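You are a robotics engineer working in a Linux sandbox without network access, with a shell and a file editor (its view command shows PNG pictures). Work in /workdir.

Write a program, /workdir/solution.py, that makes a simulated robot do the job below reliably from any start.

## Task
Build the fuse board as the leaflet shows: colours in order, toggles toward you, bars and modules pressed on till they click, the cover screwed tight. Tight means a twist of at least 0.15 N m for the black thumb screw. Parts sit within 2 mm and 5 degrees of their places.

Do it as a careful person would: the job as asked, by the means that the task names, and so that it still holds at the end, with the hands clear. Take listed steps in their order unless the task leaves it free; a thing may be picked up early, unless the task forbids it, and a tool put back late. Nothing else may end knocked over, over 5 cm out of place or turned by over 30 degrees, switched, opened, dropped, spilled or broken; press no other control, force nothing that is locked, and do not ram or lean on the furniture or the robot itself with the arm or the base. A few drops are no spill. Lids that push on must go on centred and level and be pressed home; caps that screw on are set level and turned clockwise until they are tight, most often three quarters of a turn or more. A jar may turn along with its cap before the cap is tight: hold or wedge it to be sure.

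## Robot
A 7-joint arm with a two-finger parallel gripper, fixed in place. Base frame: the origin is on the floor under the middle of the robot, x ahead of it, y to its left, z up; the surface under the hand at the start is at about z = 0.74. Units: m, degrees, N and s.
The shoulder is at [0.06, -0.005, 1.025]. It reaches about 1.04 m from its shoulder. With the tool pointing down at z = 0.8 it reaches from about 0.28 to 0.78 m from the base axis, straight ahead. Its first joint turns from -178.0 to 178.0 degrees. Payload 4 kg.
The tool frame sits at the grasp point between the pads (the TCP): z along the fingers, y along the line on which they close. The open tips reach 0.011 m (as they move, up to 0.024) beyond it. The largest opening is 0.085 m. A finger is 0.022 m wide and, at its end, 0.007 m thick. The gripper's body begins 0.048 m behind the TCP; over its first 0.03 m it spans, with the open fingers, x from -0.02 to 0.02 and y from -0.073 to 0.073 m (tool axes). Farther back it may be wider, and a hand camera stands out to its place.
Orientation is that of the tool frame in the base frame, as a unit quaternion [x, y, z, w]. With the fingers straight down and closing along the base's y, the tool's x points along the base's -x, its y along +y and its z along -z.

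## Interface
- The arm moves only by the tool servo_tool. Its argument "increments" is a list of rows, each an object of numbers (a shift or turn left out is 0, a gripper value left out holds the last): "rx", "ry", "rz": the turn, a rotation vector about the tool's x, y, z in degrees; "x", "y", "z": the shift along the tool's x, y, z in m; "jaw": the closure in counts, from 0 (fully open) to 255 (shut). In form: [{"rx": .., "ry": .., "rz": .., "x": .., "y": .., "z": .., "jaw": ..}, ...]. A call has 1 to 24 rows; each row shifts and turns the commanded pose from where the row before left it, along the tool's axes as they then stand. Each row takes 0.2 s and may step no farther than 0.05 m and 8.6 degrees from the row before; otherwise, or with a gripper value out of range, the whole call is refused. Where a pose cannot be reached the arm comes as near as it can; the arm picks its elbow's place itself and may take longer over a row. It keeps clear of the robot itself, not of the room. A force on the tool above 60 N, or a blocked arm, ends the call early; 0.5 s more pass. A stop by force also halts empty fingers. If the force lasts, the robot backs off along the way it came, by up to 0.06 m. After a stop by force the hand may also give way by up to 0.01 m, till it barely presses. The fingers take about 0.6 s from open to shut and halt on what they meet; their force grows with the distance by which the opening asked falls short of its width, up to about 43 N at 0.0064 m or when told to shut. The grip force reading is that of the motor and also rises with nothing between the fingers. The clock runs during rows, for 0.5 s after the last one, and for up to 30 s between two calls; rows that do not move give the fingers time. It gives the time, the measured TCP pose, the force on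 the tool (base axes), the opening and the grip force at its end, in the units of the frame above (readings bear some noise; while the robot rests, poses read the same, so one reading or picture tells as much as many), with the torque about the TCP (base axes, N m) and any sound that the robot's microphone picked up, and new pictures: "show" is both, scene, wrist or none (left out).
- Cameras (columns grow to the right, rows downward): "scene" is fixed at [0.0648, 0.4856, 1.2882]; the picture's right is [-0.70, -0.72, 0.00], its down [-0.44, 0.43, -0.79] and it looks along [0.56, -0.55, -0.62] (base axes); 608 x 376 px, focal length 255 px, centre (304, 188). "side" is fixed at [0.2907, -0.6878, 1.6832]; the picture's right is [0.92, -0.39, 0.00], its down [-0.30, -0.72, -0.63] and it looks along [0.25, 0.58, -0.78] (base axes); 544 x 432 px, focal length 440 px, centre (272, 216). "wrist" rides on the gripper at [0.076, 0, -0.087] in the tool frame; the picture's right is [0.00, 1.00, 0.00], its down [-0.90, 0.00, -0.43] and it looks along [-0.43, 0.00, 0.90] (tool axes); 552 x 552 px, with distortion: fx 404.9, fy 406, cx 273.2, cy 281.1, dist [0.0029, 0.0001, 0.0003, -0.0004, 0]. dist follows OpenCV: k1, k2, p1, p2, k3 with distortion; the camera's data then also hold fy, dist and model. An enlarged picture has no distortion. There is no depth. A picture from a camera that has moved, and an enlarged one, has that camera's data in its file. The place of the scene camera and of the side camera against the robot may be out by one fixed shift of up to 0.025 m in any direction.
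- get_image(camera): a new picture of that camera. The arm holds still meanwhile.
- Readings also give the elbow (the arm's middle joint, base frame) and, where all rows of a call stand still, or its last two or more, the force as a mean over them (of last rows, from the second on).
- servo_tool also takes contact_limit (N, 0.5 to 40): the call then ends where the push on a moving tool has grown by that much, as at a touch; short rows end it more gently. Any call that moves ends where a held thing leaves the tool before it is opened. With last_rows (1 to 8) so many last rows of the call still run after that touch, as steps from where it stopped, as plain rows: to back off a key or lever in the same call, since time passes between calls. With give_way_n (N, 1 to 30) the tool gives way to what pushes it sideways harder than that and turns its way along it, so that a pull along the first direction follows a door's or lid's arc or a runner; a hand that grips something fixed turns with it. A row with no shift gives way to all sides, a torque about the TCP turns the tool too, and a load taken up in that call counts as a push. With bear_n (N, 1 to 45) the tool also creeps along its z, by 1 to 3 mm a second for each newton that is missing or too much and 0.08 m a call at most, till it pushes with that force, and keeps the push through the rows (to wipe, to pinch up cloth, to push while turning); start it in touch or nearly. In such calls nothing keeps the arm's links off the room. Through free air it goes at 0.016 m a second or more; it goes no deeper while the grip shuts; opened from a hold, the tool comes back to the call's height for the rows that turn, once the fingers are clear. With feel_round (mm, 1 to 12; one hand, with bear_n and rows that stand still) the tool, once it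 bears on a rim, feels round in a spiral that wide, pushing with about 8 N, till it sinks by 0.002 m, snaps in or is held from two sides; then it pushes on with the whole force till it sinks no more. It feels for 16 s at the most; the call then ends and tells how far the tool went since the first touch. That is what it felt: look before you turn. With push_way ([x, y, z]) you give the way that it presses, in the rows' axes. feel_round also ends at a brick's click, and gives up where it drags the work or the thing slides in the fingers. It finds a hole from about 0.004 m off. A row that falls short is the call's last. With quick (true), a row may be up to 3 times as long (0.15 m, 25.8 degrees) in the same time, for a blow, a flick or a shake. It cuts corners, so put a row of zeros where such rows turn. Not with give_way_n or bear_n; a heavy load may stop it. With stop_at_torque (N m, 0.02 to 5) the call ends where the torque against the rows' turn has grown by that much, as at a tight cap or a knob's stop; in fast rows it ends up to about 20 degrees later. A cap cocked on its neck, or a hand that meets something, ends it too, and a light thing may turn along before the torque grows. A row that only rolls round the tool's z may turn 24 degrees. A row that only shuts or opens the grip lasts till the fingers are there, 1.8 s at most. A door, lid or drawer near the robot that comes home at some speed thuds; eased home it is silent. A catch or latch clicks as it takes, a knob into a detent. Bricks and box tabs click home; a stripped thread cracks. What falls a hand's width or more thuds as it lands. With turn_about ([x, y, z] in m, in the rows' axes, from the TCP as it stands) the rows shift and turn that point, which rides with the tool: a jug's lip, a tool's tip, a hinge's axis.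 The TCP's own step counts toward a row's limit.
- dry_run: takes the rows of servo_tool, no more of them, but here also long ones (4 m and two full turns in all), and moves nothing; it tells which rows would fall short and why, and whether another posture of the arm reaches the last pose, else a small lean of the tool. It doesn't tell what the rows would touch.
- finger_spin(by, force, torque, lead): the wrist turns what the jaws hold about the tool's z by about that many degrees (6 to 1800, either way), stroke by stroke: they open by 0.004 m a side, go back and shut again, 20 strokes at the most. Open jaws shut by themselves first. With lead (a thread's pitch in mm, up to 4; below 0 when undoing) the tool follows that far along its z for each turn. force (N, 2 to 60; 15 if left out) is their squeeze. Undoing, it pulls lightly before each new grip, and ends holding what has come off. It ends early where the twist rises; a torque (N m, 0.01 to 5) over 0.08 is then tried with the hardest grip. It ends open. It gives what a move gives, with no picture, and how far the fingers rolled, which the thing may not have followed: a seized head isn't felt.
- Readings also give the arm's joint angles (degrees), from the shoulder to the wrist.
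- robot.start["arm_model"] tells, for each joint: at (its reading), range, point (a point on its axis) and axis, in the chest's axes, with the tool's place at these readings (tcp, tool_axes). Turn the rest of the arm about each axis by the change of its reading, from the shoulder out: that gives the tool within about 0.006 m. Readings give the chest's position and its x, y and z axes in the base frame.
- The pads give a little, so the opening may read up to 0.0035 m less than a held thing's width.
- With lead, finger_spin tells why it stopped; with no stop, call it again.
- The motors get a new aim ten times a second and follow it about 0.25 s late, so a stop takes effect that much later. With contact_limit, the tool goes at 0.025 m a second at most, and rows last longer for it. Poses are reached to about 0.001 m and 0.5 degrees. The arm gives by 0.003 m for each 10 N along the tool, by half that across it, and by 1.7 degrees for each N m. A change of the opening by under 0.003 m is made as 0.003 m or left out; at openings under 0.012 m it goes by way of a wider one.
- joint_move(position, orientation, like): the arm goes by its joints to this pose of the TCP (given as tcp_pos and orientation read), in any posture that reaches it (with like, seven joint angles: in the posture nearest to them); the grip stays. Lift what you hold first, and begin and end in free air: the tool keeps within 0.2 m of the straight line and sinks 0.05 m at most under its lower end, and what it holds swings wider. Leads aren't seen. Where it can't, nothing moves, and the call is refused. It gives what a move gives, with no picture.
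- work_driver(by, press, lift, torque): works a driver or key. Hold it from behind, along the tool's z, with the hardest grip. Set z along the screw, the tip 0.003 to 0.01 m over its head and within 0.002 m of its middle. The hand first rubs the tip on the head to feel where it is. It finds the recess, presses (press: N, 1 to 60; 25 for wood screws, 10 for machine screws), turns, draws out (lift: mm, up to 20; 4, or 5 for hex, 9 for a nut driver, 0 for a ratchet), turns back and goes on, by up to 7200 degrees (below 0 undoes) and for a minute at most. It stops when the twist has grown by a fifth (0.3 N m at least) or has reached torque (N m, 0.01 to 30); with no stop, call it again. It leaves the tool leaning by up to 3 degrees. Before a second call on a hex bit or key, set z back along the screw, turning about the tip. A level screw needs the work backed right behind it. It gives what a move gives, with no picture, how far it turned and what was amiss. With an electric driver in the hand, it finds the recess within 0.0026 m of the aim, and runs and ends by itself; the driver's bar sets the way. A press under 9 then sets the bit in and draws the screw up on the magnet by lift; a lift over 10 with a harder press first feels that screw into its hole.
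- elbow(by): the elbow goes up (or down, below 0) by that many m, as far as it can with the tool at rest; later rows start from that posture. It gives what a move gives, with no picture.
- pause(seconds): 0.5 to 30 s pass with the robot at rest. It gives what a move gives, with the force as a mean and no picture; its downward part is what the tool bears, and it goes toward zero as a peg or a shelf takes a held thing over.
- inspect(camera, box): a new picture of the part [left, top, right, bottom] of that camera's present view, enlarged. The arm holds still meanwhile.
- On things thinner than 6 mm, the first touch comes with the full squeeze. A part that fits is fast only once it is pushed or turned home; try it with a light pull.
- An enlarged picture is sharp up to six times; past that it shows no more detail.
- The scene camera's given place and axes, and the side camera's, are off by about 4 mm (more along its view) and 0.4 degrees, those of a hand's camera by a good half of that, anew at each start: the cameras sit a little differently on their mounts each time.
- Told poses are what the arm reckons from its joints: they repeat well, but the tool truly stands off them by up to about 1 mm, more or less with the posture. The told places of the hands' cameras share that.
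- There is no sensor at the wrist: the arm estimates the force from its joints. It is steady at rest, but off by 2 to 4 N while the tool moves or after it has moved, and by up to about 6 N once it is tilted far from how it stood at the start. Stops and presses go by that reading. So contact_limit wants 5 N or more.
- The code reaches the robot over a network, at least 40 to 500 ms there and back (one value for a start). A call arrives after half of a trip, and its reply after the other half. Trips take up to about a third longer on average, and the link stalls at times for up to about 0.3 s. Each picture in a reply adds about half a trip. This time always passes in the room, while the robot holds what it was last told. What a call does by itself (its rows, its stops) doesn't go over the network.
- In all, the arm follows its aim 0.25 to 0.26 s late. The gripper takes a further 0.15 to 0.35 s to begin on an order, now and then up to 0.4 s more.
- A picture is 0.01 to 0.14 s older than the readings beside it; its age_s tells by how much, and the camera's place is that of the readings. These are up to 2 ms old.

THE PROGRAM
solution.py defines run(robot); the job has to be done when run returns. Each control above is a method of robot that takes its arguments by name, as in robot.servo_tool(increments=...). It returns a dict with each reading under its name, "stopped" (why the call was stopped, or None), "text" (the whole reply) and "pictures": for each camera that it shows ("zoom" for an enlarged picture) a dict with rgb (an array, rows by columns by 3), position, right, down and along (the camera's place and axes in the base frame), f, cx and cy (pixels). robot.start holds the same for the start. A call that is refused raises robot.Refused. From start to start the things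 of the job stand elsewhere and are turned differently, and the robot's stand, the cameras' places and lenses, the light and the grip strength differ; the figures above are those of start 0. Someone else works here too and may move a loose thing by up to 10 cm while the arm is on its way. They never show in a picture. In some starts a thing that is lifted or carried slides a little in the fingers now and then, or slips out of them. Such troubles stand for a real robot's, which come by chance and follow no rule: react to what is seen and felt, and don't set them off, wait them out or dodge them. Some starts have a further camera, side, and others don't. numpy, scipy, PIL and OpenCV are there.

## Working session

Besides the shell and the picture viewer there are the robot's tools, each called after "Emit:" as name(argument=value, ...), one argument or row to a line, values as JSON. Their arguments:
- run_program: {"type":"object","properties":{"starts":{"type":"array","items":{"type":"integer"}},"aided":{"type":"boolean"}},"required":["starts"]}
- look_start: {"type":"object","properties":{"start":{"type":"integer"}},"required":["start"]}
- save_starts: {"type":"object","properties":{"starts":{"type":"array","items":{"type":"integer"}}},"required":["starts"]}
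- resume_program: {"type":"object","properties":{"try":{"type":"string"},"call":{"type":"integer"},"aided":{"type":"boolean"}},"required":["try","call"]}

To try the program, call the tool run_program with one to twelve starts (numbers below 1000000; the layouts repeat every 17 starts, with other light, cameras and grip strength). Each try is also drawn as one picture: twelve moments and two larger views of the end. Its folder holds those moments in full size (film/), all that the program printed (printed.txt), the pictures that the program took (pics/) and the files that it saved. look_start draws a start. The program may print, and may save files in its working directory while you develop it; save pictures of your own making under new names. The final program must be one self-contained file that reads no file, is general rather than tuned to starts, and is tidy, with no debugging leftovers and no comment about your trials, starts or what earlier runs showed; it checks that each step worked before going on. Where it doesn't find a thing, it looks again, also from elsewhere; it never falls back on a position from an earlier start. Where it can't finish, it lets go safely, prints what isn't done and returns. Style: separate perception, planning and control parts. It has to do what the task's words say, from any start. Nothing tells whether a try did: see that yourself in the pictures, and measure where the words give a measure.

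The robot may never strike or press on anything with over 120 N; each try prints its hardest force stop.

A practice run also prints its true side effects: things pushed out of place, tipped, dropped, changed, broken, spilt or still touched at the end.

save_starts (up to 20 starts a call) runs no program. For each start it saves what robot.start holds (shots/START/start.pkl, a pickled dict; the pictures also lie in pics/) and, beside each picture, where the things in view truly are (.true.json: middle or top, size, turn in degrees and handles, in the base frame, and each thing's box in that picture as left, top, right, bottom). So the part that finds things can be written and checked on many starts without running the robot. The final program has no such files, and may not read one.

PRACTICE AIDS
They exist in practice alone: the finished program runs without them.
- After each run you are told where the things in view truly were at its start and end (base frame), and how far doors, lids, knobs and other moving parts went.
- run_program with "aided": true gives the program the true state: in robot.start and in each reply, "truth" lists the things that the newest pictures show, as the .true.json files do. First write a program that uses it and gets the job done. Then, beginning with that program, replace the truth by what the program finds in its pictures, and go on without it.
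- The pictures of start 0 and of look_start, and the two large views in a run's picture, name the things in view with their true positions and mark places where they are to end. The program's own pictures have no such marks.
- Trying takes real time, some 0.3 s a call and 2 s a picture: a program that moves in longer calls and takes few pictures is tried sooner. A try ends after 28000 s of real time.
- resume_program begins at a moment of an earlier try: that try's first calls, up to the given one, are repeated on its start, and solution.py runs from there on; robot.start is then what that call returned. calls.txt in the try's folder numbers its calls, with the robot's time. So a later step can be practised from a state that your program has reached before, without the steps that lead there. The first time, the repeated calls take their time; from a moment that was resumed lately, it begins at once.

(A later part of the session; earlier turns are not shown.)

```bash
cd /workdir && cat src/g_control.py dev/hooks.py && cat src/f_plan.py
```

```text
# ======================================================================================
# Control: the hand and its camera
# ======================================================================================

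JAW_STEP = 0.334 * MM
MOST_ROWS = 24


class Setback(Exception):
    """Something did not go as planned; the step may be tried again."""


class Slid(Setback):
    """The held thing has moved so far in the fingers that its way has to be planned afresh."""


class Hand:
    """Moves the tool by poses, and keeps the latest readings."""

    def __init__(self, robot):
        self.robot, self.hold, self.clicks = robot, None, 0
        self._note(robot.start)
        self.aim = self.tool

    def _note(self, reply):
        self.tool = pose(reply["tcp_pos"], Rotation.from_quat(reply["orientation"]).as_matrix())
        self.opening, self.stopped = reply["gripper_width"], reply.get("stopped")
        self.clicks += any(word in str(reply.get("heard")) for word in ("snap", "click"))
        if self.hold:
            self.hold.thing.frame = self.tool @ self.hold.frame

    def _call(self, control, **arguments):
        try:
            self._note(control(**arguments))
        except self.robot.Refused as refusal:
            self.aim = self.tool
            raise Setback(f"the robot refused a move ({refusal})") from refusal
        if self.stopped:
            self.aim = self.tool
        if self.hold and self.opening < self.hold.width - 5.5 * MM:
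            self.hold.thing.lose()
            self.hold = None
            raise Setback("it slipped out of the fingers")
        return not self.stopped

    def servo(self, tools, opening=None, **options):
        """Steps through commanded poses; False if the arm was stopped."""
        for first in range(0, len(tools), MOST_ROWS):
            rows = []
            for tool in tools[first:first + MOST_ROWS]:
                step = twist(inverse(self.aim) @ tool)
                rows.append(dict(zip(("x", "y", "z", "rx", "ry", "rz"), np.r_[step[:3], np.degrees(step[3:])].tolist())))
                self.aim = tool
            if opening is not None:
                rows[0]["jaw"] = int(np.clip(round((FULL_OPENING - opening) / JAW_STEP), 0, 255))
            if not self._call(self.robot.servo_tool, increments=rows, **options):
                return False
        return True

    def anchor(self):
        """In free air the commanded pose is close to the measured one; True if it was thought to be."""
        distance, angle = gap(self.aim, self.tool)
        if distance > 2 * MM or angle > 1:
            self.aim = self.tool
        return self.aim is not self.tool

    def line(self, goal, step=0.015, **options):
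        """Goes straight to a commanded pose."""
        start = self.aim
        change = twist(inverse(start) @ goal)
        count = math.ceil(max(np.linalg.norm(change[:3]) / step, np.linalg.norm(change[3:]) / 0.1, 1e-3))
        return self.servo([start @ untwist(change * (k + 1) / count) for k in range(count)], **options)

    def lower(self, distance, limit, step=0.004):
        """Goes down until something pushes back; True if nothing did."""
        return self.line(raised(self.aim, -distance), step, contact_limit=limit)

    def bear(self, force, rows=8, **options):
        """Pushes straight down with a force."""
        self.servo([self.aim] * rows, bear_n=force, push_way=(-self.tool[2, :3]).tolist(), **options)
        self.aim = self.tool

    def steer(self, goal, stages, limit=8.0):
        """Goes to a goal in stages, each of which takes out some of the error that the last one left."""
        way = goal[:3, 3] - self.tool[:3, 3]
        offset = np.eye(4)
        for k in range(1, stages + 1):
            mark = pose(way * (k / stages - 1)) @ goal
            if not self.line(mark @ offset, 0.004, contact_limit=limit):
                return False
            offset = untwist(0.6 * twist(inverse(self.tool) @ mark)) @ offset
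        return True

    def follow(self, corners, opening=None, pace=1.0):
        """Travels by way of the corners of a route; False if it did not get to the last one."""
        starts = [self.aim] + corners[:-1]
        tools = np.concatenate([sweep(a, b, 0.034 * pace, 7.5 * pace, eased=True) for a, b in zip(starts, corners)])
        if not self.servo(tools, opening):
            return False
        if not self.anchor() and gap(self.tool, corners[-1])[0] < 0.02:
            self.line(corners[-1], 0.008)
            self.anchor()
        distance, angle = gap(self.tool, corners[-1])
        return distance < 4 * MM and angle < 2.5

    def jump(self, goal, joints):
        """Goes by the joints, which also sets the arm's posture."""
        self.aim = goal
        self._call(self.robot.joint_move, position=goal[:3, 3].tolist(), like=joints.tolist(),
                   orientation=Rotation.from_matrix(goal[:3, :3]).as_quat().tolist())

    def roll(self, angle, **options):
        """Turns about the tool's axis."""
        count = max(1, math.ceil(abs(angle) / 23))
        return self.servo([self.aim @ turned(Z, angle * (k + 1) / count) for k in range(count)], **options)

    def twist_tight(self, angle, torque):
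        """Turns what is between the fingers by an angle at most; True if it held against the torque."""
        self._call(self.robot.finger_spin, by=float(angle), force=20, torque=torque, lead=THREAD_PITCH / MM)
        self.aim = self.tool
        return "torque asked" in str(self.stopped)

    def set_opening(self, opening):
        self.servo([self.aim], opening)


class Camera:
    """Takes enlarged pictures with the hand's camera, and corrects its told place."""

    def __init__(self, hand):
        self.hand, self.correction, self.gains = hand, np.eye(4), 1.0
        self.lens = hand.robot.start["pictures"]["wrist"]
        self.told_mount, self.mounts = inverse(hand.tool) @ self.told(self.lens), []

    @staticmethod
    def told(data):
        left, _, right = np.linalg.svd(np.c_[data["right"], data["down"], data["along"]])
        return pose(data["position"], left @ right)

    @property
    def mount(self):
        return self.told_mount @ self.correction

    def snap(self, target=None, radius=None):
        """A picture of the whole view, or of so much of it as shows a sphere round the target."""
        size = len(self.lens["rgb"])
        middle, half = np.full(2, size / 2), size // 2
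        if target is not None:
            local = carry(inverse(self.hand.tool @ self.mount), target)
            middle = local[:2] / max(local[2], 0.02) * self.lens["f"] + (self.lens["cx"], self.lens["cy"])
            half = int(np.clip(radius / max(local[2], 0.02) * self.lens["f"], size / 10, size // 2))
        left, top = (int(value) for value in np.clip(middle - half, 0, size - 2 * half))
        data = self.hand.robot.inspect(camera="wrist", box=[left, top, left + 2 * half, top + 2 * half])["pictures"]["zoom"]
        told = self.told(data)
        self.mounts.append(twist(inverse(self.hand.tool) @ told))
        self.told_mount = untwist(np.median(self.mounts[:15], 0))
        return Picture(np.ascontiguousarray(data["rgb"]), told @ self.correction, data["f"], (data["cx"] - 0.5, data["cy"] - 0.5),
                       told @ inverse(self.told_mount), self.hand.opening, self.gains)


# ---------------------------------------------------------------- dev hooks
import pickle,sys,time,traceback,os,warnings; warnings.simplefilter("ignore")
cv2.setNumThreads(1)
np.set_printoptions(precision=1,suppress=True,linewidth=200)
LOG=open('log.txt','w',buffering=1); DEV=dict(calls=0,ref=None,t=0,npic=0,b=None,sb=0)
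KN={'stopped','text','time','tcp_pos','orientation','wrist_force','moment','gripper_width','grip_force','joint angles','elbow','chest position','chest axes','pictures','mean force',"joints allow a turn about the tool's z of",'truth'}
_print=print
def log(*a): _print(*a,file=LOG)
def print(*a):
    log('!!',f"#{DEV['calls']}",*a); DEV['sb']+=1
    if not a[0].startswith('Could'): _print(a[0][:80],DEV['sb']-1,'setbacks')
def six(T): t=twist(T); return np.r_[t[:3]*1000,np.degrees(t[3:])].round(1)
def ypr(T): return None if T is None else np.r_[T[:3,3]*1000,Rotation.from_matrix(T[:3,:3]).as_euler('ZYX',degrees=True)].round(1)
class Spy:
    def __init__(s,r): s._r=r; s.start=r.start; s.Refused=r.Refused
    def __getattr__(s,n):
        f=getattr(s._r,n)
        def g(**k):
            DEV['calls']+=1
            try: r=f(**k)
            except s.Refused as e: log('   REFUSED',n,e); raise
            DEV['last']=r
            if n=='inspect': DEV['npic']+=1; return r
            DEV['t']=r.get('time')
            if 'tcp_pos' not in r: log('   ',n,r.get('text')); return r
            T=pose(r['tcp_pos'],Rotation.from_quat(r['orientation']).as_matrix()); b=DEV['b']
            e=six(inverse(b.hand.aim)@T) if b else 0
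            rel='' if DEV['ref'] is None or b.scene.case.frame is None else 'rel'+str(np.r_[b.scene.case.frame[:3,:3].T@(T-DEV['ref'])[:3,3]*1000].round(1))
            st=(r['stopped'] or ''); st='TOUCH' if 'changed by as much' in st else 'TORQUE' if 'torque grew' in st else st and 'STOP:'+st[:200]
            log(f"   #{DEV['calls']} {r['time']:.0f}s {n[:2]}{len(k.get('increments',[]))}",' '.join(f'{a[:4]}={v}' for a,v in k.items() if a not in('increments','position','orientation','like','push_way')),(T[:3,3]*1000).round(1),f'e{np.linalg.norm(e[:3]):.1f}/{np.linalg.norm(e[3:]):.1f}',rel,'F',np.array(r['wrist_force']),f"w{r['gripper_width']*1000:.1f}",('q'+str(np.round(r['joint angles']).astype(int))) if len(k)<2 or n!='servo_tool' else '',st,{a:v for a,v in r.items() if a not in KN and not a.startswith('stopped in')} or '')
            return r
        return g
def fs(f): return 'None' if f is None else f'{ypr(f.frame)} sight{f.sight:.1f} agr{f.agreement:.2f} new{f.news:.2f} sup{f.support:.2f} mk{f.marked:.2f}'
def hook(cls,name,before=None,after=None):
    f=getattr(cls,name)
    def g(self,*a,**k):
        if before: before(self,*a,**k)
        r=f(self,*a,**k)
        if after: after(self,r,*a,**k)
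        return r
    setattr(cls,name,g)
def state(b): return dict(frames=[t.frame for t in b.scene.things],seats=[None if t.seat is None else b.seats.index(t.seat) for t in b.scene.things],table=b.scene.table.planes,corr=b.camera.correction,gains=b.camera.gains,aim=b.hand.aim,start={k:v for k,v in DEV['start'].items() if k!='pictures'},lens={k:v for k,v in b.camera.lens.items() if k!='rgb'},mount=b.camera.told_mount,step=DEV.get('step'))
def dump(b): pickle.dump(state(b),open(f"state{DEV['calls']}.pkl",'wb'))
def keep(b,p,*a,**k):
    os.makedirs('p',exist_ok=True); p.n=DEV['calls']; sc=DEV['b'].scene; h=DEV['b'].hand.hold
    pickle.dump(dict(png=cv2.imencode('.png',p.rgb,[cv2.IMWRITE_PNG_COMPRESSION,1])[1],args=(p.frame,p.focal,p.centre,p.tool,p.opening,p.gains),frames=[t.frame for t in sc.things],table=sc.table.planes,hold=h and (sc.things.index(h.thing),h.frame,h.width)),open(f"p/{p.n}.pkl",'wb'))
def step(b,name,*a):
    DEV['ref']=None; DEV['step']=DEV.get('step',-1)+1; log(f"== {DEV['step']} {name} call {DEV['calls']} t {DEV['t']} cpu {time.process_time():.0f} pics {DEV['npic']}"); dump(b)
hook(Camera,'snap',None,keep)
hook(Builder,'persist',step)
hook(Worker,'survey',None,lambda b,r,*a,**k:[log('  S',t.kind.name,ypr(t.frame)) for t in b.scene.things]+[log('corr',six(b.camera.correction))])
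hook(Scene,'refine',None,lambda s,r,t,p:log(' refine',t.kind.name,[q.n for q in p],ypr(t.frame),'->',fs(r)))
def _r0(s,*a): DEV['fr']=[t.frame for t in s.things]
hook(Scene,'review',_r0,lambda s,r,p,a:log(' review',[q.n for q in p],[(t.kind.name,ypr(t.frame)) for t,f in zip(s.things,DEV['fr']) if f is None or t.frame is None or not np.allclose(f,t.frame)]))
hook(Worker,'pick',lambda b,t,g,*a:(DEV.update(ref=None),log(' pick',t.kind.name,ypr(g.frames[0]),f'w{g.widths[0]*1000:.0f} c{g.costs[0]:.1f} lean{lean(t.frame@g.frames[0]):.0f}')))
hook(Scene,'in_hand',None,lambda s,r,h,p:log(' hold',DEV['calls'],'None' if r is None else f'{six(inverse(p.tool)@r.as_seen_in(p)@inverse(h.frame))} sup{r.support:.2f} agr{r.agreement:.2f}'))
hook(Worker,'put_down',lambda b,f,*a,**k:log(' put_down',ypr(f),f'lean{lean(f@inverse(b.hand.hold.frame)):.0f}'))
_F=Fit.__init__
def _fi(s,*a,**k): _F(s,*a,**k); DEV['fit2']=DEV.get('fit'); DEV['fit']=(s.sight,s.agreement,s.support)
Fit.__init__=_fi
def lf(k='fit'): return 'sight%.2f agr%.2f sup%.2f'%DEV[k]
def _lu(b,r,seat,place):
    DEV['ref']=r; log(' line_up',six(inverse(seat.base.frame@place)@r@b.hand.hold.frame),f'lean{lean(r):.0f}',lf())
hook(Builder,'line_up',None,_lu)
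hook(Worker,'last_look',None,lambda b,r,*a:log(' last_look',DEV['calls'],r is not None,lf()))
hook(Builder,'glance',None,lambda b,r,t,s:log(' glance',DEV['calls'],None if r is None else six(inverse(s.place)@t.kind.nearest(r,s.place)),lf('fit2'),lf()))
hook(Worker,'stretch',lambda *a:log(' stretch'))
hook(Planner,'blocker',None,lambda s,r,*a:log(' blocker',r and r.kind.name))
def restore(robot,path):
    s=pickle.load(open(path,'rb')); robot.start=dict(s['start'],**{k:v for k,v in robot.start.items() if k!='pictures'}); robot.start['pictures']={'wrist':dict(s['lens'],rgb=np.zeros((552,552,3),np.uint8))}
    DEV['start']=robot.start; b=DEV['b']=Builder(robot); b.camera.correction,b.camera.gains,b.camera.told_mount,b.hand.aim=s['corr'],s['gains'],s['mount'],s['aim']
    b.camera.mounts=[twist(s['mount'])]*15; b.scene.table=Table([(0,0),(0,1),(1,0)]); b.scene.table.planes=s['table']
    for t,f,z in zip(b.scene.things,s['frames'],s['seats']):
        t.frame=f
        if z is not None: t.settle(b.seats[z],inverse(b.scene.case.frame)@f)
    DEV['calls']=int(path.split('state')[-1][:-4]); DEV['step']=s['step']-1; return b
def go_on(robot,path,count=99):
    b=restore(robot,path); k=DEV['step']
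    for name,st in b.steps()[k:k+count]:
        if not b.persist(name,st): _print('failed',name); break
main=run
def run(robot):
    robot=Spy(robot); DEV['start']=robot.start
    try: main(robot)
    except Exception: log(traceback.format_exc()); _print(traceback.format_exc()[-200:])
    import resource; log('END calls',DEV['calls'],'t',DEV['t'],'cpu',round(time.process_time()),'pics',DEV['npic'],'MB',resource.getrusage(0).ru_maxrss//1024)
hook(Builder,'__init__',None,lambda b,r,*a:DEV.update(b=b))


# ======================================================================================
# Planning: how things can be held
# ======================================================================================

def pinches(kind):
    """Pairs of opposite faces to hold a thing by: the axis across them, their box in mm, and a cost."""
    half = kind.shape.corners[:, 0].max() / MM
    if kind in MODULES:
        return [(1, (half, 22.5, (42, 68)), 0), (0, (half, 22.5, (6, 68)), 0),
                (2, (half, (22.5, 39), (0, 42)), 0.6), (2, (half, (-39, -22.5), (0, 42)), 0.6)]
    if kind in BARS:
        return [(1, (20, 7, (1, 14)), 0), (1, (20, 3.65, (15, 21.6)), 0.3), (2, (16, 3, (0, 23.2)), 0.3),
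< truncated lines 264-432 >
...= ([self.via(tool, base + lift, r) for tool, r in ((start, 1), (start, radius), (goal, radius), (goal, 1))] + [goal]
                   for lift in (0, 0.015, 0.03, 0.05, 0.08, 0.12, 0.17) for radius in (1, 0.55, 0.44, 0.38, 0.32))
        for way in itertools.chain(direct, detours):
            corners = [start]
            for corner in way:
                if not np.allclose(corner, corners[-1], atol=3e-4):
                    corners.append(corner)
            if len(corners) == 1:
                return [goal]
            tools = np.concatenate([sweep(a, b, 0.008, 3) for a, b in zip(corners, corners[1:])])
            away = np.linalg.norm(tools[:, None, :3, 3] - np.array([start, goal])[:, :3, 3], axis=2)
            wanted = np.minimum((ends - 1.5 * MM + 0.1 * away).min(1), 0.012)
            if (boxes.clearance(tools, obstacles) >= wanted).all() and self._in_reach(tools[away.min(1) > 0.03]):
                return corners[1:]
        return None

    def _in_reach(self, tools):
        return not len(tools) or np.isfinite(self.arm.strain(tools[::3])).mean() > 0.85

    def viewpoints(self, thing, mount, start, count, before=()):
        """Tool poses from which the camera sees a thing well, from sides that differ."""
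        middle, distance = thing.middle, 0.165 + 0.8 * thing.shape.radius
        tools, sides = [], []
        for slant, azimuth in [(0, 0)] + list(itertools.product((18, 33, 48), range(0, 360, 30))):
            side = turn(Z, azimuth) @ turn(Y, slant) @ Z
            swing = turn(turn(Z, azimuth) @ Y, slant) @ turn(Z, heading(middle))
            for roll in (0, 45, -45, 90, -90, 125, -125):
                camera = pose(middle + distance * side, swing @ turn(Z, roll) @ np.c_[-Y, -X, -Z] @ turn(X, -7))
                tools.append(camera @ inverse(mount))
                sides.append(side)
        tools, sides = np.array(tools), np.array(sides)
        costs = self.arm.strain(tools) + (lean(tools) / 60) ** 2
        usable = np.isfinite(costs) & (lean(tools) < 68)
        tools, sides, costs = tools[usable], sides[usable], costs[usable]
        costs[hand_boxes(FULL_OPENING).clearance(tools, self.obstacles(), 0.03) < 0.022] = np.inf
        probes = carry(thing.frame, thing.shape.filling[:40])
        for side in np.unique(sides, axis=0):
            costs[(sides == side).all(1)] += 4 * self.scene.hidden(middle + distance * side, probes, thing).mean()
        chosen, taken = [], [unit(eye - middle) for eye in before]
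        values = np.array([polar(tool) for tool in tools]).reshape(-1, 6)
        while len(chosen) < count and np.isfinite(costs).any():
            travel = abs(values - polar(chosen[-1] if chosen else start)) @ (0.5, 1, 1, 0.15, 0.15, 0.35)
            alike = sum(np.exp(-(np.degrees(np.arccos(np.clip(sides @ side, -1, 1))) / 38) ** 2) for side in taken)
            k = (costs + travel + 3 * alike + 0.8 * (sides[:, 2] > 0.9)).argmin()
            chosen.append(tools[k])
            taken.append(sides[k])
            costs[k] = np.inf
        return chosen


# ======================================================================================
# Planning: from where a thing lies to its seat, by way of the mat if it has to be turned
# ======================================================================================

REGRASP_COST = 2.5
MOST_LEAN = 63
LEAST_GAP = 2.5 * MM
ASKEW = (0, 6, -6, 12, -12, 20, -20, 35, -35, 60, -60, 90, -90)


def opened(width, gap_per_side):
    return round(min(width + 2 * gap_per_side, FULL_OPENING), 4)


def crowding(room):
    """The cost of passing something this closely."""
    return np.where(room > 0.4 * MM, 1.5 * np.exp(-room / (1.5 * MM)), np.inf)


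class Planner:
    """Chooses grips, and places to set things down."""

    def __init__(self, router):
        self.router, self.arm, self.scene = router, router.arm, router.scene

    def hand_costs(self, frame, grips, obstacles, rise=0.03):
        """What each grip costs on a thing at this pose, where the hand comes or goes along its own
        axis, and rises or sinks with the thing."""
        tools = frame @ grips.frames
        costs = np.where(lean(tools) < MOST_LEAN, 0.7 * (lean(tools) / 45) ** 2, np.inf)
        live = np.flatnonzero(np.isfinite(costs))
        costs[live] += np.maximum(self.arm.strain(tools[live]), self.arm.strain(raised(tools[live], 0.02)))
        for width in np.unique(grips.widths):
            room = np.full(len(grips), 0.008)
            wide = opened(width, LEAST_GAP)
            for opening, poses in [(width, tools), (wide, tools), (wide, backed(tools, 0.012)), (wide, backed(tools, 0.035)),
                                   (width, raised(tools, rise / 2)), (width, raised(tools, rise))]:
                live = np.flatnonzero(np.isfinite(costs) & (grips.widths == width) & (room > 0))
                room[live] = np.minimum(room[live], hand_boxes(opening).clearance(poses[live], obstacles, 0.008))
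            costs += np.where(grips.widths == width, crowding(room), 0)
        return costs

    def seat_costs(self, thing, grips, seat):
        """For each grip, the cost of seating the thing with it, and which twin of the seat suits it."""
        twins, obstacles = seat.base.frame @ np.array(seat.twins()), self.router.obstacles(thing)
        costs = np.array([self.hand_costs(twin, grips, obstacles) for twin in twins])
        costs += seat.upright * (lean(twins[0] @ grips.frames) / 45) ** 2
        return costs.min(0), costs.argmin(0)

    def stands(self, kind):
        """Seats in which a thing that cannot stand by itself may wait to be taken another way."""
        tray = self.scene.module_tray
        return [comb_stand(tray)] if kind is COMB and tray.frame is not None else []

    def rest_costs(self, thing, grips):
        """For each way to rest on the bare mat, and then for each stand, the cost of each grip."""
        rows = []
        for rotation in rests(thing.kind):
            tools = lying(thing.kind, rotation, (0.5, 0)) @ grips.frames
            room = np.zeros(len(grips))
            for width in np.unique(grips.widths):
                live = (grips.widths == width) & (lean(tools) < MOST_LEAN)
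                room[live] = np.minimum(*(hand_boxes(opening).clearance(tools[live], TABLE_BOX, 0.008)
                                          for opening in (width, opened(width, LEAST_GAP))))
            rows.append(crowding(room - 0.5 * MM) + 0.7 * (lean(tools) / 45) ** 2 + 2 * (lean(tools) > 50))
        return np.array(rows + [self.seat_costs(thing, grips, stand)[0] for stand in self.stands(thing.kind)])

    def outlook(self, thing, seat):
        """The cost of getting to the seat: from each rest by each grip, and from each grip in the hand."""
        grips = grips_of(thing.kind)
        seating, resting = self.seat_costs(thing, grips, seat)[0], self.rest_costs(thing, grips)
        from_hand = seating
        for _ in range(4):
            from_rest = grips.costs + resting + from_hand
            from_hand = np.minimum(seating, (resting + REGRASP_COST + from_rest.min(1)[:, None]).min(0))
        return from_rest, from_hand

    def choose_grip(self, thing, onward, shunned=()):
        """The grip whose own cost and `onward` cost are least, or None. Tool poses that have failed are shunned."""
        grips = grips_of(thing.kind)
        costs = grips.costs + onward
        live = np.flatnonzero(np.isfinite(costs))
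        costs[live] += self.hand_costs(thing.frame, grips[live], self.router.obstacles(thing))
        tools = thing.frame @ grips.frames
        for tool in shunned:
            alike = np.einsum("nij,ij->n", tools[:, :3, :3], tool[:3, :3]) > 2.96
            costs += 1.5 * (alike & (np.linalg.norm(tools[:, :3, 3] - tool[:3, 3], axis=1) < 0.03))
        return grips[costs.argmin()] if np.isfinite(costs).any() else None

    def blocker(self, thing, seat):
        """A loose part that is in the way of all routes of a thing to its seat, or None."""
        places = [thing.middle] + [stand.frame[:3, 3] for stand in self.stands(thing.kind)]
        distances = {part: np.linalg.norm(part.middle - places, axis=1).min() for part in self.scene.loose(thing)}
        frames = {part: part.frame for part in sorted(distances, key=distances.get)[:4] if distances[part] < 0.2}
        try:
            for part in frames:
                part.frame = None
                if self.choose_grip(thing, self.outlook(thing, seat)[1]) is not None:
                    return part
        finally:
            for part, frame in frames.items():
                part.frame = frame
        return None

    def widest(self, tool, width, thing):
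        """How far the fingers may open round a thing without coming near others."""
        tools, obstacles = [backed(tool, distance) for distance in (0, 0.012, 0.035)], self.router.obstacles(thing)
        openings = [opened(width, gap_mm * MM) for gap_mm in (LEAST_GAP / MM, 4, 6, 8)]
        rooms = [hand_boxes(opening).clearance(tools, obstacles, 3 * MM).min() for opening in openings]
        return max(opening for opening, room in zip(openings, rooms) if room >= rooms[0] - 0.2 * MM)

    def destination(self, hold, seat, from_rest):
        """Where to take a held thing: a seat and the pose on its base, or None and a pose on the mat."""
        thing, turns = hold.thing, rests(hold.thing.kind)
        costs = np.r_[self.rest_costs(thing, hold.grip)[:, 0] + REGRASP_COST + from_rest.min(1) + 0.5,
                      self.seat_costs(thing, hold.grip, seat)[0]]
        for k in np.argsort(costs)[:np.isfinite(costs).sum()]:
            if k >= len(turns):
                chosen = (self.stands(thing.kind) + [seat])[k - len(turns)]
                return chosen, chosen.twins()[self.seat_costs(thing, hold.grip, chosen)[1][0]]
            frame = self.rest_place(hold, turns[k], from_rest[k])
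            if frame is not None:
                return None, frame
        return None, self.any_rest(hold)

    def any_rest(self, hold):
        """A place on the mat for a held thing, at worst where it was taken from."""
        places = (self.rest_place(hold, rotation) for rotation in rests(hold.thing.kind) + [hold.origin[:3, :3]])
        return next((frame for frame in places if frame is not None), hold.origin)

    def rest_place(self, hold, rotation, onward=None):
        """A free place and heading at which to set a thing down, so that it can be taken up again."""
        kind, obstacles = hold.thing.kind, self.router.obstacles(hold.thing)
        spots = area_grid(0.04, ((0.32, 0.70), (-0.52, 0.53))).reshape(-1, 3)
        spots = spots[self.scene.table.holds(spots[:, :2], 0.6 * kind.shape.radius + 0.04)]
        post = Boxes(np.array([(0, 0, 0.06)]), np.eye(3)[None], np.array([(0.001, 0.001, 0.058)]))
        free = post.clearance([pose(spot) for spot in spots], self.scene.obstacles(hold.thing), 0.3) - 0.6 * kind.shape.radius
        spot_costs = 2 * np.exp(-free / 0.04) + 1.5 * np.linalg.norm(spots[:, :2] - (0.46, 0), axis=1)
        best = np.argsort(spot_costs)[:24]
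        frames = np.array([lying(kind, turn(Z, yaw) @ rotation, spots[k]) for k in best for yaw in range(0, 360, 20)])
        costs = np.repeat(spot_costs[best], 18)
        costs[kind.shape.outline.clearance(frames, self.scene.obstacles(hold.thing)) < 0.012] = np.inf
        following = [] if onward is None else [grips_of(kind)[onward.argmin()]]
        for grip in [hold.grip] + following:
            each = Grips(frames @ grip.frames[0], np.repeat(grip.widths, len(frames)), costs)
            turned_round = Grips(each.frames @ turned(Z, 180), each.widths, costs)
            options = [each] if grip not in following else [each, turned_round]
            costs = costs + np.min([self.hand_costs(np.eye(4), option, obstacles) for option in options], axis=0)
        return frames[costs.argmin()] if np.isfinite(costs).any() else None

    def case_place(self):
        """The pose in which the case faces the robot best within easy reach; None if it stands as well now."""
        case = self.scene.case
        spots = area_grid(0.01, ((0.42, 0.62), (-0.25, 0.15))).reshape(-1, 3)
        spots = spots[self.scene.table.holds(spots[:, :2], 0.11)]
        frames = np.array([pose(spot, rotation) for rotation in (turn(Z, -90 + askew) for askew in ASKEW) for spot in spots])
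        room = case.shape.outline.clearance(frames, self.scene.obstacles(case), 0.03)
        frames, room = np.r_[[case.frame], frames[room > 6 * MM]], np.r_[0.03, room[room > 6 * MM]]
        loose = sum(np.exp(-case.shape.outline.clearance(frames, part.shape.outline.at(part.frame), 0.12) / 0.025)
                    for part in self.scene.loose())
        askew = np.degrees(np.arccos(np.clip(frames[:, 0, 1], -1, 1)))
        costs = (((frames[:, 0, 3] - 0.52) / 0.06) ** 2 + (frames[:, 1, 3] / 0.3) ** 2 + askew / 8
                 + 4 * np.exp(-room / 0.006) + 2 * loose)
        return frames[costs.argmin()] if costs.min() < costs[0] - 1.2 else None

    def pressing_pose(self, thing, seat):
        """The tool pose in which the shut fingers lie on top of a part that is home, or None."""
        top = {BLANK: (0, 0, 70), COMB: (0, -4, 20)}.get(thing.kind, (0, 9, 70) if thing.kind in MODULES else (0, 0, 23.2))
        tools = np.array([seat.frame @ shift_mm(*top) @ pose(tip_reach(0) * Z, CAMERA_AWAY) @ turned(Z, roll)
                          for roll in (0, 90, 180, 270)])
        costs = self.arm.strain(tools) + crowding(hand_boxes(0.0).clearance(
            raised(tools, 2 * MM), self.router.obstacles(thing), 0.008))
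        return tools[costs.argmin()] if np.isfinite(costs).any() else None

    def stroke(self, screw, axis, height):
        """How to turn a screw that stands so high over home: the tool pose, and the rolls free from it."""
        rolls, obstacles, strokes = np.arange(-240, 241, 4), self.router.obstacles(screw), []
        for depth in (10 * MM, 6.5 * MM):
            tool = axis @ pose((0, 0, KNOB_TOP + height - depth + tip_reach(KNOB_WIDTH)), CAMERA_AWAY)
            tools = np.array([tool @ turned(Z, roll) for roll in rolls])
            wrist = np.degrees(polar(tool)[5]) + rolls
            free = ((hand_boxes(opened(KNOB_WIDTH, 3.5 * MM)).clearance(tools, obstacles) > 0.8 * MM)
                    & (abs(wrist) < 125) & np.isfinite(self.arm.strain(tools)))
            runs = ndimage.label(free)[0]
            strokes += [(tool, rolls[runs == run].min(), rolls[runs == run].max()) for run in range(1, runs.max() + 1)]
        return max(strokes, key=lambda stroke: stroke[2] - stroke[1], default=None)


def lying(kind, rotation, spot):
    """The pose of a thing turned so, with its middle over a spot of the mat and touching it."""
    place = np.r_[spot[:2], TABLE_Z] - rotation @ kind.shape.middle * (1, 1, 0)
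    return pose(place - Z * (kind.shape.hull @ rotation[2]).min(), rotation)
```

```bash
cd /workdir && cat src/b_parts.py src/c_arm.py
```

```text
# ======================================================================================
# The kit, in mm. Each part's z points up as it is fitted, and its y to the rear of the case
# ======================================================================================

SIDES = (-1, 1)
PITCH = 18
RAIL_Y = -22
FLOOR_Z = 23.5
WALL_Z = 54
NOTCH_X = (-90, -30, 30, 90)
POST_X = 123
KNOB_TOP = 17.5 * MM
KNOB_WIDTH = 25.4 * MM
THREAD_PITCH = 0.8 * MM


def frustum(levels, colour, x=0.0, y=0.0):
    """Rectangles about one upright axis, given as (half length, half width, height)."""
    return Solid([(x + i * a, y + j * b, z) for a, b, z in levels for i in SIDES for j in SIDES], colour)


def fence(x, y, half_x, half_y, thick, z, colour):
    return ([block((x - half_x, x + half_x), (y + s * (half_y - thick), y + s * half_y), z, colour) for s in SIDES]
            + [block((x + s * (half_x - thick), x + s * half_x), (y - half_y + thick, y + half_y - thick), z, colour)
               for s in SIDES])


def case_shape():
    solids = [block(146, 96, (0, 20), "wood", bevel=1.5), block(137, 84, (20, FLOOR_Z), "white"),
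              block(137, (-84, -81), (FLOOR_Z, WALL_Z), "white"), block(134, (81, 84), (FLOOR_Z, 32), "white"),
              block(108, (RAIL_Y - 13.5, RAIL_Y + 13.5), (FLOOR_Z, 24.5), "steel")]
    stops = [-134] + [x + s * 11 for x in NOTCH_X for s in SIDES] + [134]
    solids += [block(stops[k:k + 2], (81, 84), (32, WALL_Z), "white") for k in range(0, 10, 2)]
    for s, label in zip(SIDES, ("blue", "green")):
        solids += [block((s * 134, s * 137), (-81, 84), (FLOOR_Z, WALL_Z), "white"),
                   block((s * 12, s * 100), (42, 56), (FLOOR_Z, 33), "white"),
                   disc((s * 24, 49), 2, 33, 3.05, "black"), disc((s * 88, 49), 2, 33, 3.05, "black"),
                   patch((s * 50.5, s * 61.5), (27.5, 38.5), FLOOR_Z, label),
                   block(108, (RAIL_Y + s * 12.7, RAIL_Y + s * 17.5), (29.5, 30.5), "steel"),
                   prism([(s * 108.4, FLOOR_Z), (s * 114.2, FLOOR_Z), (s * 114.2, 43.5), (s * 112.3, 45.5),
                          (s * 110.3, 45.5), (s * 108.4, 43.5)], 1, (RAIL_Y - 22, RAIL_Y + 22), "black"),
                   lathe((s * POST_X, RAIL_Y), 2, [(6.5, FLOOR_Z), (6.5, 88)], "white", sides=20),
                   disc((s * POST_X, RAIL_Y), 2, 88, 4.15, "brass"),
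                   disc((s * POST_X, RAIL_Y), 2, 88.05, 2.75, "black")]
    return Shape(solids, 3 * MM)


def cover_shape():
    top = (34, 36.6)
    solids = fence(0, 0, 137, 84, 3, (0, 34), "white")
    solids += [block(137, (-84, RAIL_Y - 23.3), top, "white"), block(137, (RAIL_Y + 23.3, 84), top, "white"),
               frustum([(45, 7, 36.6), (45, 7, 52.6), (43, 5, 54.6)], "grey", y=25)]
    for s in SIDES:
        solids += [block((s * 108.8, s * 137), (RAIL_Y - 23.3, RAIL_Y + 23.3), top, "white"),
                   disc((s * POST_X, RAIL_Y), 2, 36.6, 3.1, "black")]
    return Shape(solids, 3 * MM)


def housing(half_width, half_length, colour):
    """What breakers and blanks share: two feet astride the rail, the shoulders and the nose."""
    foot, middle = (half_length - 17.9) / 2, (half_length + 17.9) / 2
    nose = [(s * y, z) for s in SIDES for y, z in ((22.5, 42), (22.5, 68), (20.6, 70))]
    return [block(half_width, half_length, (6, 42), colour), prism(nose, 0, (-half_width, half_width), colour)] + [
        frustum([(half_width - 1.2, foot - 1.8, 0), (half_width, foot, 2.7), (half_width, foot, 6)], colour, y=s * middle)
        for s in SIDES]


def module_shape(poles):
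    half = poles * PITCH / 2 - 0.2
    solids = housing(half, 41, "white")
    solids += [prism([(-17, 70), (-3, 70), (-11, 78), (-15.5, 77)], 0, (2.2 - half, half - 2.2), "own"),
               patch(half - 1, (12.5, 20), 70, "own")]
    for x in (np.arange(poles) - (poles - 1) / 2) * PITCH:
        solids += [patch((x - 4.5, x + 4.5), (-35.3, -30.7), 42, "black"), disc((x, 32.7), 2, 42.5, 3.1, "steel")]
    return Shape(solids)


def entry_shape():
    solids = [block(10.65, 1.85, (3.2, 25.7), "black")]
    for s in SIDES:
        solids += [prism([(s * 1.85, 25.7), (s * 7, 25.7), (s * 7, 0), (s * 3.6, 0), (s * 1.85, 3.1)], 0, (-15, 15), "black"),
                   disc((0, 13.7), 1, s * 7.2, 7.4, "black")]
    return Shape(solids, 1.2 * MM)


def bar_shape():
    solids = [block(42, 7, (0, 15), "own", bevel=1), block(38.5, 3.65, (14, 21.6), "brass")]
    solids += [lathe((s * 32, 0), 2, [(2.95, 0), (2.95, -6.2), (1.7, -8)], "own", sides=12) for s in SIDES]
    solids += [lathe((11 * k, 0), 2, [(2.5, 21.6), (2.5, 23.2)], "steel", sides=10) for k in range(-3, 4)]
    return Shape(solids)


def comb_shape():
    teeth = [frustum([(4, 1.7, 0), (4, 1.7, -5.8), (2.4, 0.5, -8.7)], "copper", x=k * PITCH) for k in range(-3, 4)]
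    return Shape([block(62.8, 4.8, (0, 7), "red"), block(15, 4.8, (7, 20), "red")] + teeth)


def screw_shape():
    return Shape([lathe((0, 0), 2, [(11.3, 5), (12.7, 5.8), (12.7, 15.7), (11.5, 17.5)], "black", sides=24),
                  lathe((0, 0), 2, [(4.3, 0), (4.3, 5)], "steel", sides=12),
                  lathe((0, 0), 2, [(2.45, 0), (2.45, -13.3)], "steel", sides=10)], 1.5 * MM)


MODULE_NESTS = ([(47 * (k - 2.5), 0, 1) for k in range(6)]
                + [(92.5, 114, 1), (36.5, 114, 1), (-31.5, 114, 2), (-105.5, 114, 2)])
ENTRY_NESTS = (-96, -32, 32, 96)


def module_tray_shape():
    solids = [block(142, (-113, 161), (0, 9), "wood")]
    for x, y, poles in MODULE_NESTS:
        half, span = poles * PITCH / 2 + 0.7, (y - 17, y + 17)
        solids += [block((x + s * half, x + s * (half + 6)), span, (9, 26), "wood") for s in SIDES]
        solids.append(block((x - half, x + half), span, (9, 15), "wood"))
    solids += fence(-56, -86, 65, 9, 6, (9, 16), "wood")
    for x in (52.5, 112.5):
        solids += fence(x, -86, 9, 9, 6, (9, 22.5), "wood")
    return Shape(solids, 4 * MM)


def cover_tray_shape():
    solids = [block(142, (-67, 217), (0, 9), "wood")]
    for x in ENTRY_NESTS:
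        solids += fence(x, 0, 20.8, 12.7, 5, (9, 13.5), "wood")
    for s in SIDES:
        solids += fence(s * 64, -47.8, 41.8, 9.7, 6, (9, 17.5), "wood")
    return Shape(solids, 4 * MM)


def leaflet_shape():
    slices = [(z, z * 0.33) for z in np.linspace(0, 295, 7)]
    return Shape([prism([(y0, z0), (200 - y0, z0), (y1, z1), (200 - y1, z1)], 0, (-212.5, 212.5), "white")
                  for (z0, y0), (z1, y1) in zip(slices, slices[1:])], 6 * MM)


class Kind:
    """A sort of thing: its shape, the colour of its marked faces and the turns that leave it alike."""

    def __init__(self, name, shape, colour=None, symmetry=1):
        self.name, self.shape, self.colour = name, shape, colour
        self.symmetries = [turned(Z, 360 * k / symmetry) for k in range(symmetry)]
        self.round = symmetry > 2

    def nearest(self, frame, other):
        """Of the poses that look like `frame`, the one turned least from `other`."""
        return max((frame @ s for s in self.symmetries), key=lambda f: np.sum(f[:3, :3] * other[:3, :3]))

    def gap(self, a, b):
        distance = gap(a, b, self.shape.middle)[0]
        return distance, angle_between(a[:3, 2], b[:3, 2]) if self.round else gap(self.nearest(a, b), b)[1]


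class Thing:
    """One thing on the table, with its last known pose. Once it has a seat, it moves with the seat's base."""

    def __init__(self, kind, frame=None):
        self.kind, self.shape, self._pose = kind, kind.shape, frame
        self.seat = self.last_seen = None

    @property
    def frame(self):
        base = np.eye(4) if self.seat is None else self.seat.base.frame
        return None if base is None or self._pose is None else base @ self._pose

    @frame.setter
    def frame(self, frame):
        self._pose = frame if self.seat is None else inverse(self.seat.base.frame) @ frame

    @property
    def middle(self):
        return carry(self.frame, self.shape.middle)

    @property
    def boxes(self):
        return self.shape.boxes.at(self.frame)

    def settle(self, seat, place):
        self.seat, self._pose = seat, place

    def lose(self):
        self.last_seen = self.middle
        self.seat = self._pose = None


CASE = Kind("case", case_shape())
COVER = Kind("cover", cover_shape())
MODULE_TRAY = Kind("module tray", module_tray_shape())
COVER_TRAY = Kind("cover tray", cover_tray_shape())
LEAFLET = Kind("leaflet", leaflet_shape())
ONE_POLE, TWO_POLE, BAR = module_shape(1), module_shape(2), bar_shape()
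BARS = [Kind(colour + " bar", BAR, colour, symmetry=2) for colour in ("blue", "green")]
MODULES = [Kind("red isolator", TWO_POLE, "red"), Kind("teal leakage module", TWO_POLE, "teal")] + [
    Kind(colour + " breaker", ONE_POLE, colour) for colour in ("black", "yellow", "blue", "orange", "purple", "green")]
BLANK = Kind("blank", Shape(housing(8.8, 27, "grey")), symmetry=2)
ENTRY = Kind("cable entry", entry_shape(), symmetry=2)
COMB = Kind("comb", comb_shape(), symmetry=2)
SCREW = Kind("thumb screw", screw_shape(), symmetry=24)
SPOT = Kind("spot", Shape([block(125, 125, (0, 60), "anything")], 0.1))


class Seat:
    """Where a part belongs on another thing, and how it goes in.

    It may meet something from `depth` above home on, and slides freely to below `catch`; there a
    push of `force` clicks it home. `upright` is how much it matters that the hand stands straight."""

    def __init__(self, base, kind, place_mm, depth_mm, catch_mm, force=0, upright=0.5):
        self.base, self.kind, self.place = base, kind, shift_mm(*place_mm)
        self.depth, self.catch, self.force, self.upright = depth_mm * MM, catch_mm * MM, force, upright

    @property
    def frame(self):
        return self.base.frame @ self.place

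    def holds(self, place, leeway):
        """Whether a part at this pose on the base sits right, within a share of 2 mm and 5 degrees.

        A screw only has to stand in its hole."""
        distance, angle = self.kind.gap(place, self.place)
        if self.kind is SCREW:
            return np.linalg.norm((place - self.place)[:2, 3]) < 2 * MM * leeway and (place - self.place)[2, 3] < self.catch
        return distance < 2 * MM * leeway and angle < 5 * leeway

    def twins(self):
        """The poses in which the part looks right here, in the frame of the base."""
        return [self.place @ twin for twin in self.kind.symmetries[::3 if self.kind.round else 1]]


def leaflet_seats(case):
    """The seats in the case, in the leaflet's order."""
    seats = [Seat(case, kind, (x, 49, 33), 8, 3, force=26) for kind, x in zip(BARS, (-56, 56))]
    seats += [Seat(case, ENTRY, (x, 82.5, 27.8), 26.2, 2, upright=4) for x in NOTCH_X]
    left = -108
    for kind in MODULES + [BLANK] * 2:
        width = PITCH * (2 if kind.shape is TWO_POLE else 1)
        seats.append(Seat(case, kind, (left + width / 2, RAIL_Y, 24.5), 70, 7.5, force=28, upright=6))
        left += width
    seats += [Seat(case, COMB, (9, RAIL_Y - 33, 66.5), 8.7, 3, force=24, upright=6),
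              Seat(case, COVER, (0, 0, WALL_Z), 48, 2)]
    return seats + [Seat(case, SCREW, (s * POST_X, RAIL_Y, WALL_Z + 36.6), 13.3, 7.3, upright=1.5) for s in SIDES]


def comb_stand(module_tray):
    """The slot in the tray that holds the comb upright."""
    return Seat(module_tray, COMB, (-56, -86, 18), 7, 3)


# ======================================================================================
# The robot's own body: gripper outline and arm kinematics
# ======================================================================================

FULL_OPENING = 85.3 * MM
PAD_HALF_WIDTH = 11 * MM
PAD_LENGTH = 37.5 * MM


def tip_reach(opening):
    """How far the finger tips stand out beyond the TCP at this opening."""
    return math.sqrt((57.5 * MM) ** 2 - (opening / 2 - 5.7 * MM) ** 2) - 33.1 * MM


def finger_boxes(opening):
    """Both fingers with their links, in the tool frame."""
    face, tip = opening / 2 / MM, tip_reach(opening) / MM
    rows = []
    for side in (-1, 1):
        rows += [((0, side * (face + 4), tip - 19), 0, (11, 4, 19)),
                 ((0, side * (face + 10.5), tip - 22), 0, (7.5, 3, 19)),
                 ((0, side * (face + 16.6), tip - 29), side * 20.5, (9, 6, 24)),
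                 ((0, side * (face + 16), tip - 49), 0, (17, 16, 10)),
                 ((0, side * (face + 77) / 2, (tip - 150) / 2), 0, (20, (71 - face) / 2, (tip + 38) / 2))]
    return boxes_from(rows)


def boxes_from(rows):
    return Boxes(np.array([r[0] for r in rows], float) * MM, np.array([turn(X, r[1]) for r in rows]),
                 np.array([r[2] for r in rows], float) * MM)


PALM_BOXES = boxes_from([((0, 0, -74), 0, (20, 45, 26)),
                         ((0, 0, -120), 0, (39, 40, 24)),
                         ((-45, 0, -103), 0, (11, 18, 20)),
                         ((80, 0, -97), 0, (20, 22, 20)),
                         ((50, 0, -115), 0, (16, 12, 12)),
                         ((55, 0, -150), 0, (23, 46, 14)),
                         ((0, 0, -205), 0, (46, 46, 62)),
                         ((0, 0, -310), 0, (62, 62, 52))])


@functools.lru_cache(maxsize=None)
def hand_boxes(opening):
    return finger_boxes(opening) + PALM_BOXES


def lean(tools):
    """How far tool poses are from pointing straight down, in degrees."""
    return np.degrees(np.arccos(np.clip(-tools[..., 2, 2], -1, 1)))


class Arm:
    """Closed-form kinematics of the arm, near enough to judge reach and to choose a posture."""

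    SWIVELS = np.radians(np.arange(-60, 61, 10))

    def __init__(self, start):
        model = start["arm_model"]
        points = np.array(model["point"]) + start["chest position"]
        self.shoulder = points[1]
        self.upper = np.linalg.norm(points[3] - points[1])
        self.fore = np.linalg.norm(points[5] - points[3])
        self.hand = np.linalg.norm(np.array(model["tcp"]) - model["point"][5])
        self.limits = np.array(model["range"])
        chain = np.eye(3)
        for angle, axis in zip(model["at"], (Z, Y, -Z, Y, -Z, Y, -Z)):
            chain = chain @ turn(axis, angle)
        self.flange = chain.T @ np.array(model["tool_axes"]).T

    def postures(self, frames):
        """For each tool pose, the best joint angles and their strain; the strain is inf out of reach."""
        frames = np.asarray(frames).reshape(-1, 4, 4)
        wrist = frames[:, :3, 3] - self.hand * frames[:, :3, 2] - self.shoulder
        span = np.linalg.norm(wrist, axis=1)
        spare = self.upper + self.fore - span
        line = unit(wrist)
        across = unit(np.cross(Z, line))
        along = np.minimum((self.upper ** 2 - self.fore ** 2 + span ** 2) / (2 * span), self.upper)
        out = np.sqrt(self.upper ** 2 - along ** 2)
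        elbow = (along[:, None] * line)[:, None] + out[:, None, None] * (
            np.cos(self.SWIVELS)[:, None] * np.cross(line, across)[:, None]
            + np.sin(self.SWIVELS)[:, None] * across[:, None])
        q1, q2, first = self._swing(unit(elbow))
        q3, q4, second = self._swing(np.einsum("fsji,fsj->fsi", first, unit(wrist[:, None] - elbow)))
        rest = (first @ second).swapaxes(-1, -2) @ (frames[:, None, :3, :3] @ self.flange.T)
        q5, q6, third = self._swing(rest[..., 2])
        roll = third.swapaxes(-1, -2) @ rest
        q7 = np.arctan2(roll[..., 1, 0], roll[..., 0, 0])
        joints = np.degrees(np.stack([q1, q2, -q3, q4, -q5, q6, -q7], -1))
        leaning_back = abs(joints[..., 2:3]) > 90
        joints = np.where(leaning_back, wrap(joints * (1, -1, 1, 1, 1, 1, 1) + (180, 0, 180, 0, 0, 0, 0)), joints)
        flipped = wrap(joints * (1, 1, 1, 1, 1, -1, 1) + (0, 0, 0, 0, 180, 0, 180))
        joints = np.where(abs(joints[..., 4:5]) > 125, flipped, joints)
        room = np.minimum(joints - self.limits[:, 0], self.limits[:, 1] - joints)
        strain = ((np.maximum(1 - room / (30, 20, 30, 15, 60, 15, 50), 0) ** 2).sum(-1) * 2
                  + (joints[..., 2] / 90) ** 2 * 0.5 + self.SWIVELS ** 2 * 1.2
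                  + np.clip(1 - joints[..., 5] / 30, 0, 1) ** 2 * 1.5
                  + (np.maximum(1 - spare / 0.04, 0) ** 2)[:, None])
        strain[(room < (6, 6, 6, 3, 30, 4, 12)).any(-1) | (spare < 0.006)[:, None]] = np.inf
        best = strain.argmin(1)
        rows = np.arange(len(frames))
        return joints[rows, best], strain[rows, best]

    def strain(self, frames):
        return self.postures(frames)[1]

    @staticmethod
    def _swing(direction):
        """The turns about z and then y that take z onto the direction, and their rotation."""
        about_z = np.arctan2(direction[..., 1], direction[..., 0])
        about_y = np.arccos(np.clip(direction[..., 2], -1, 1))
        side = np.stack([-np.sin(about_z), np.cos(about_z), 0 * about_z], -1)
        return about_z, about_y, np.stack([np.cross(side, direction), side, direction], -1)
```

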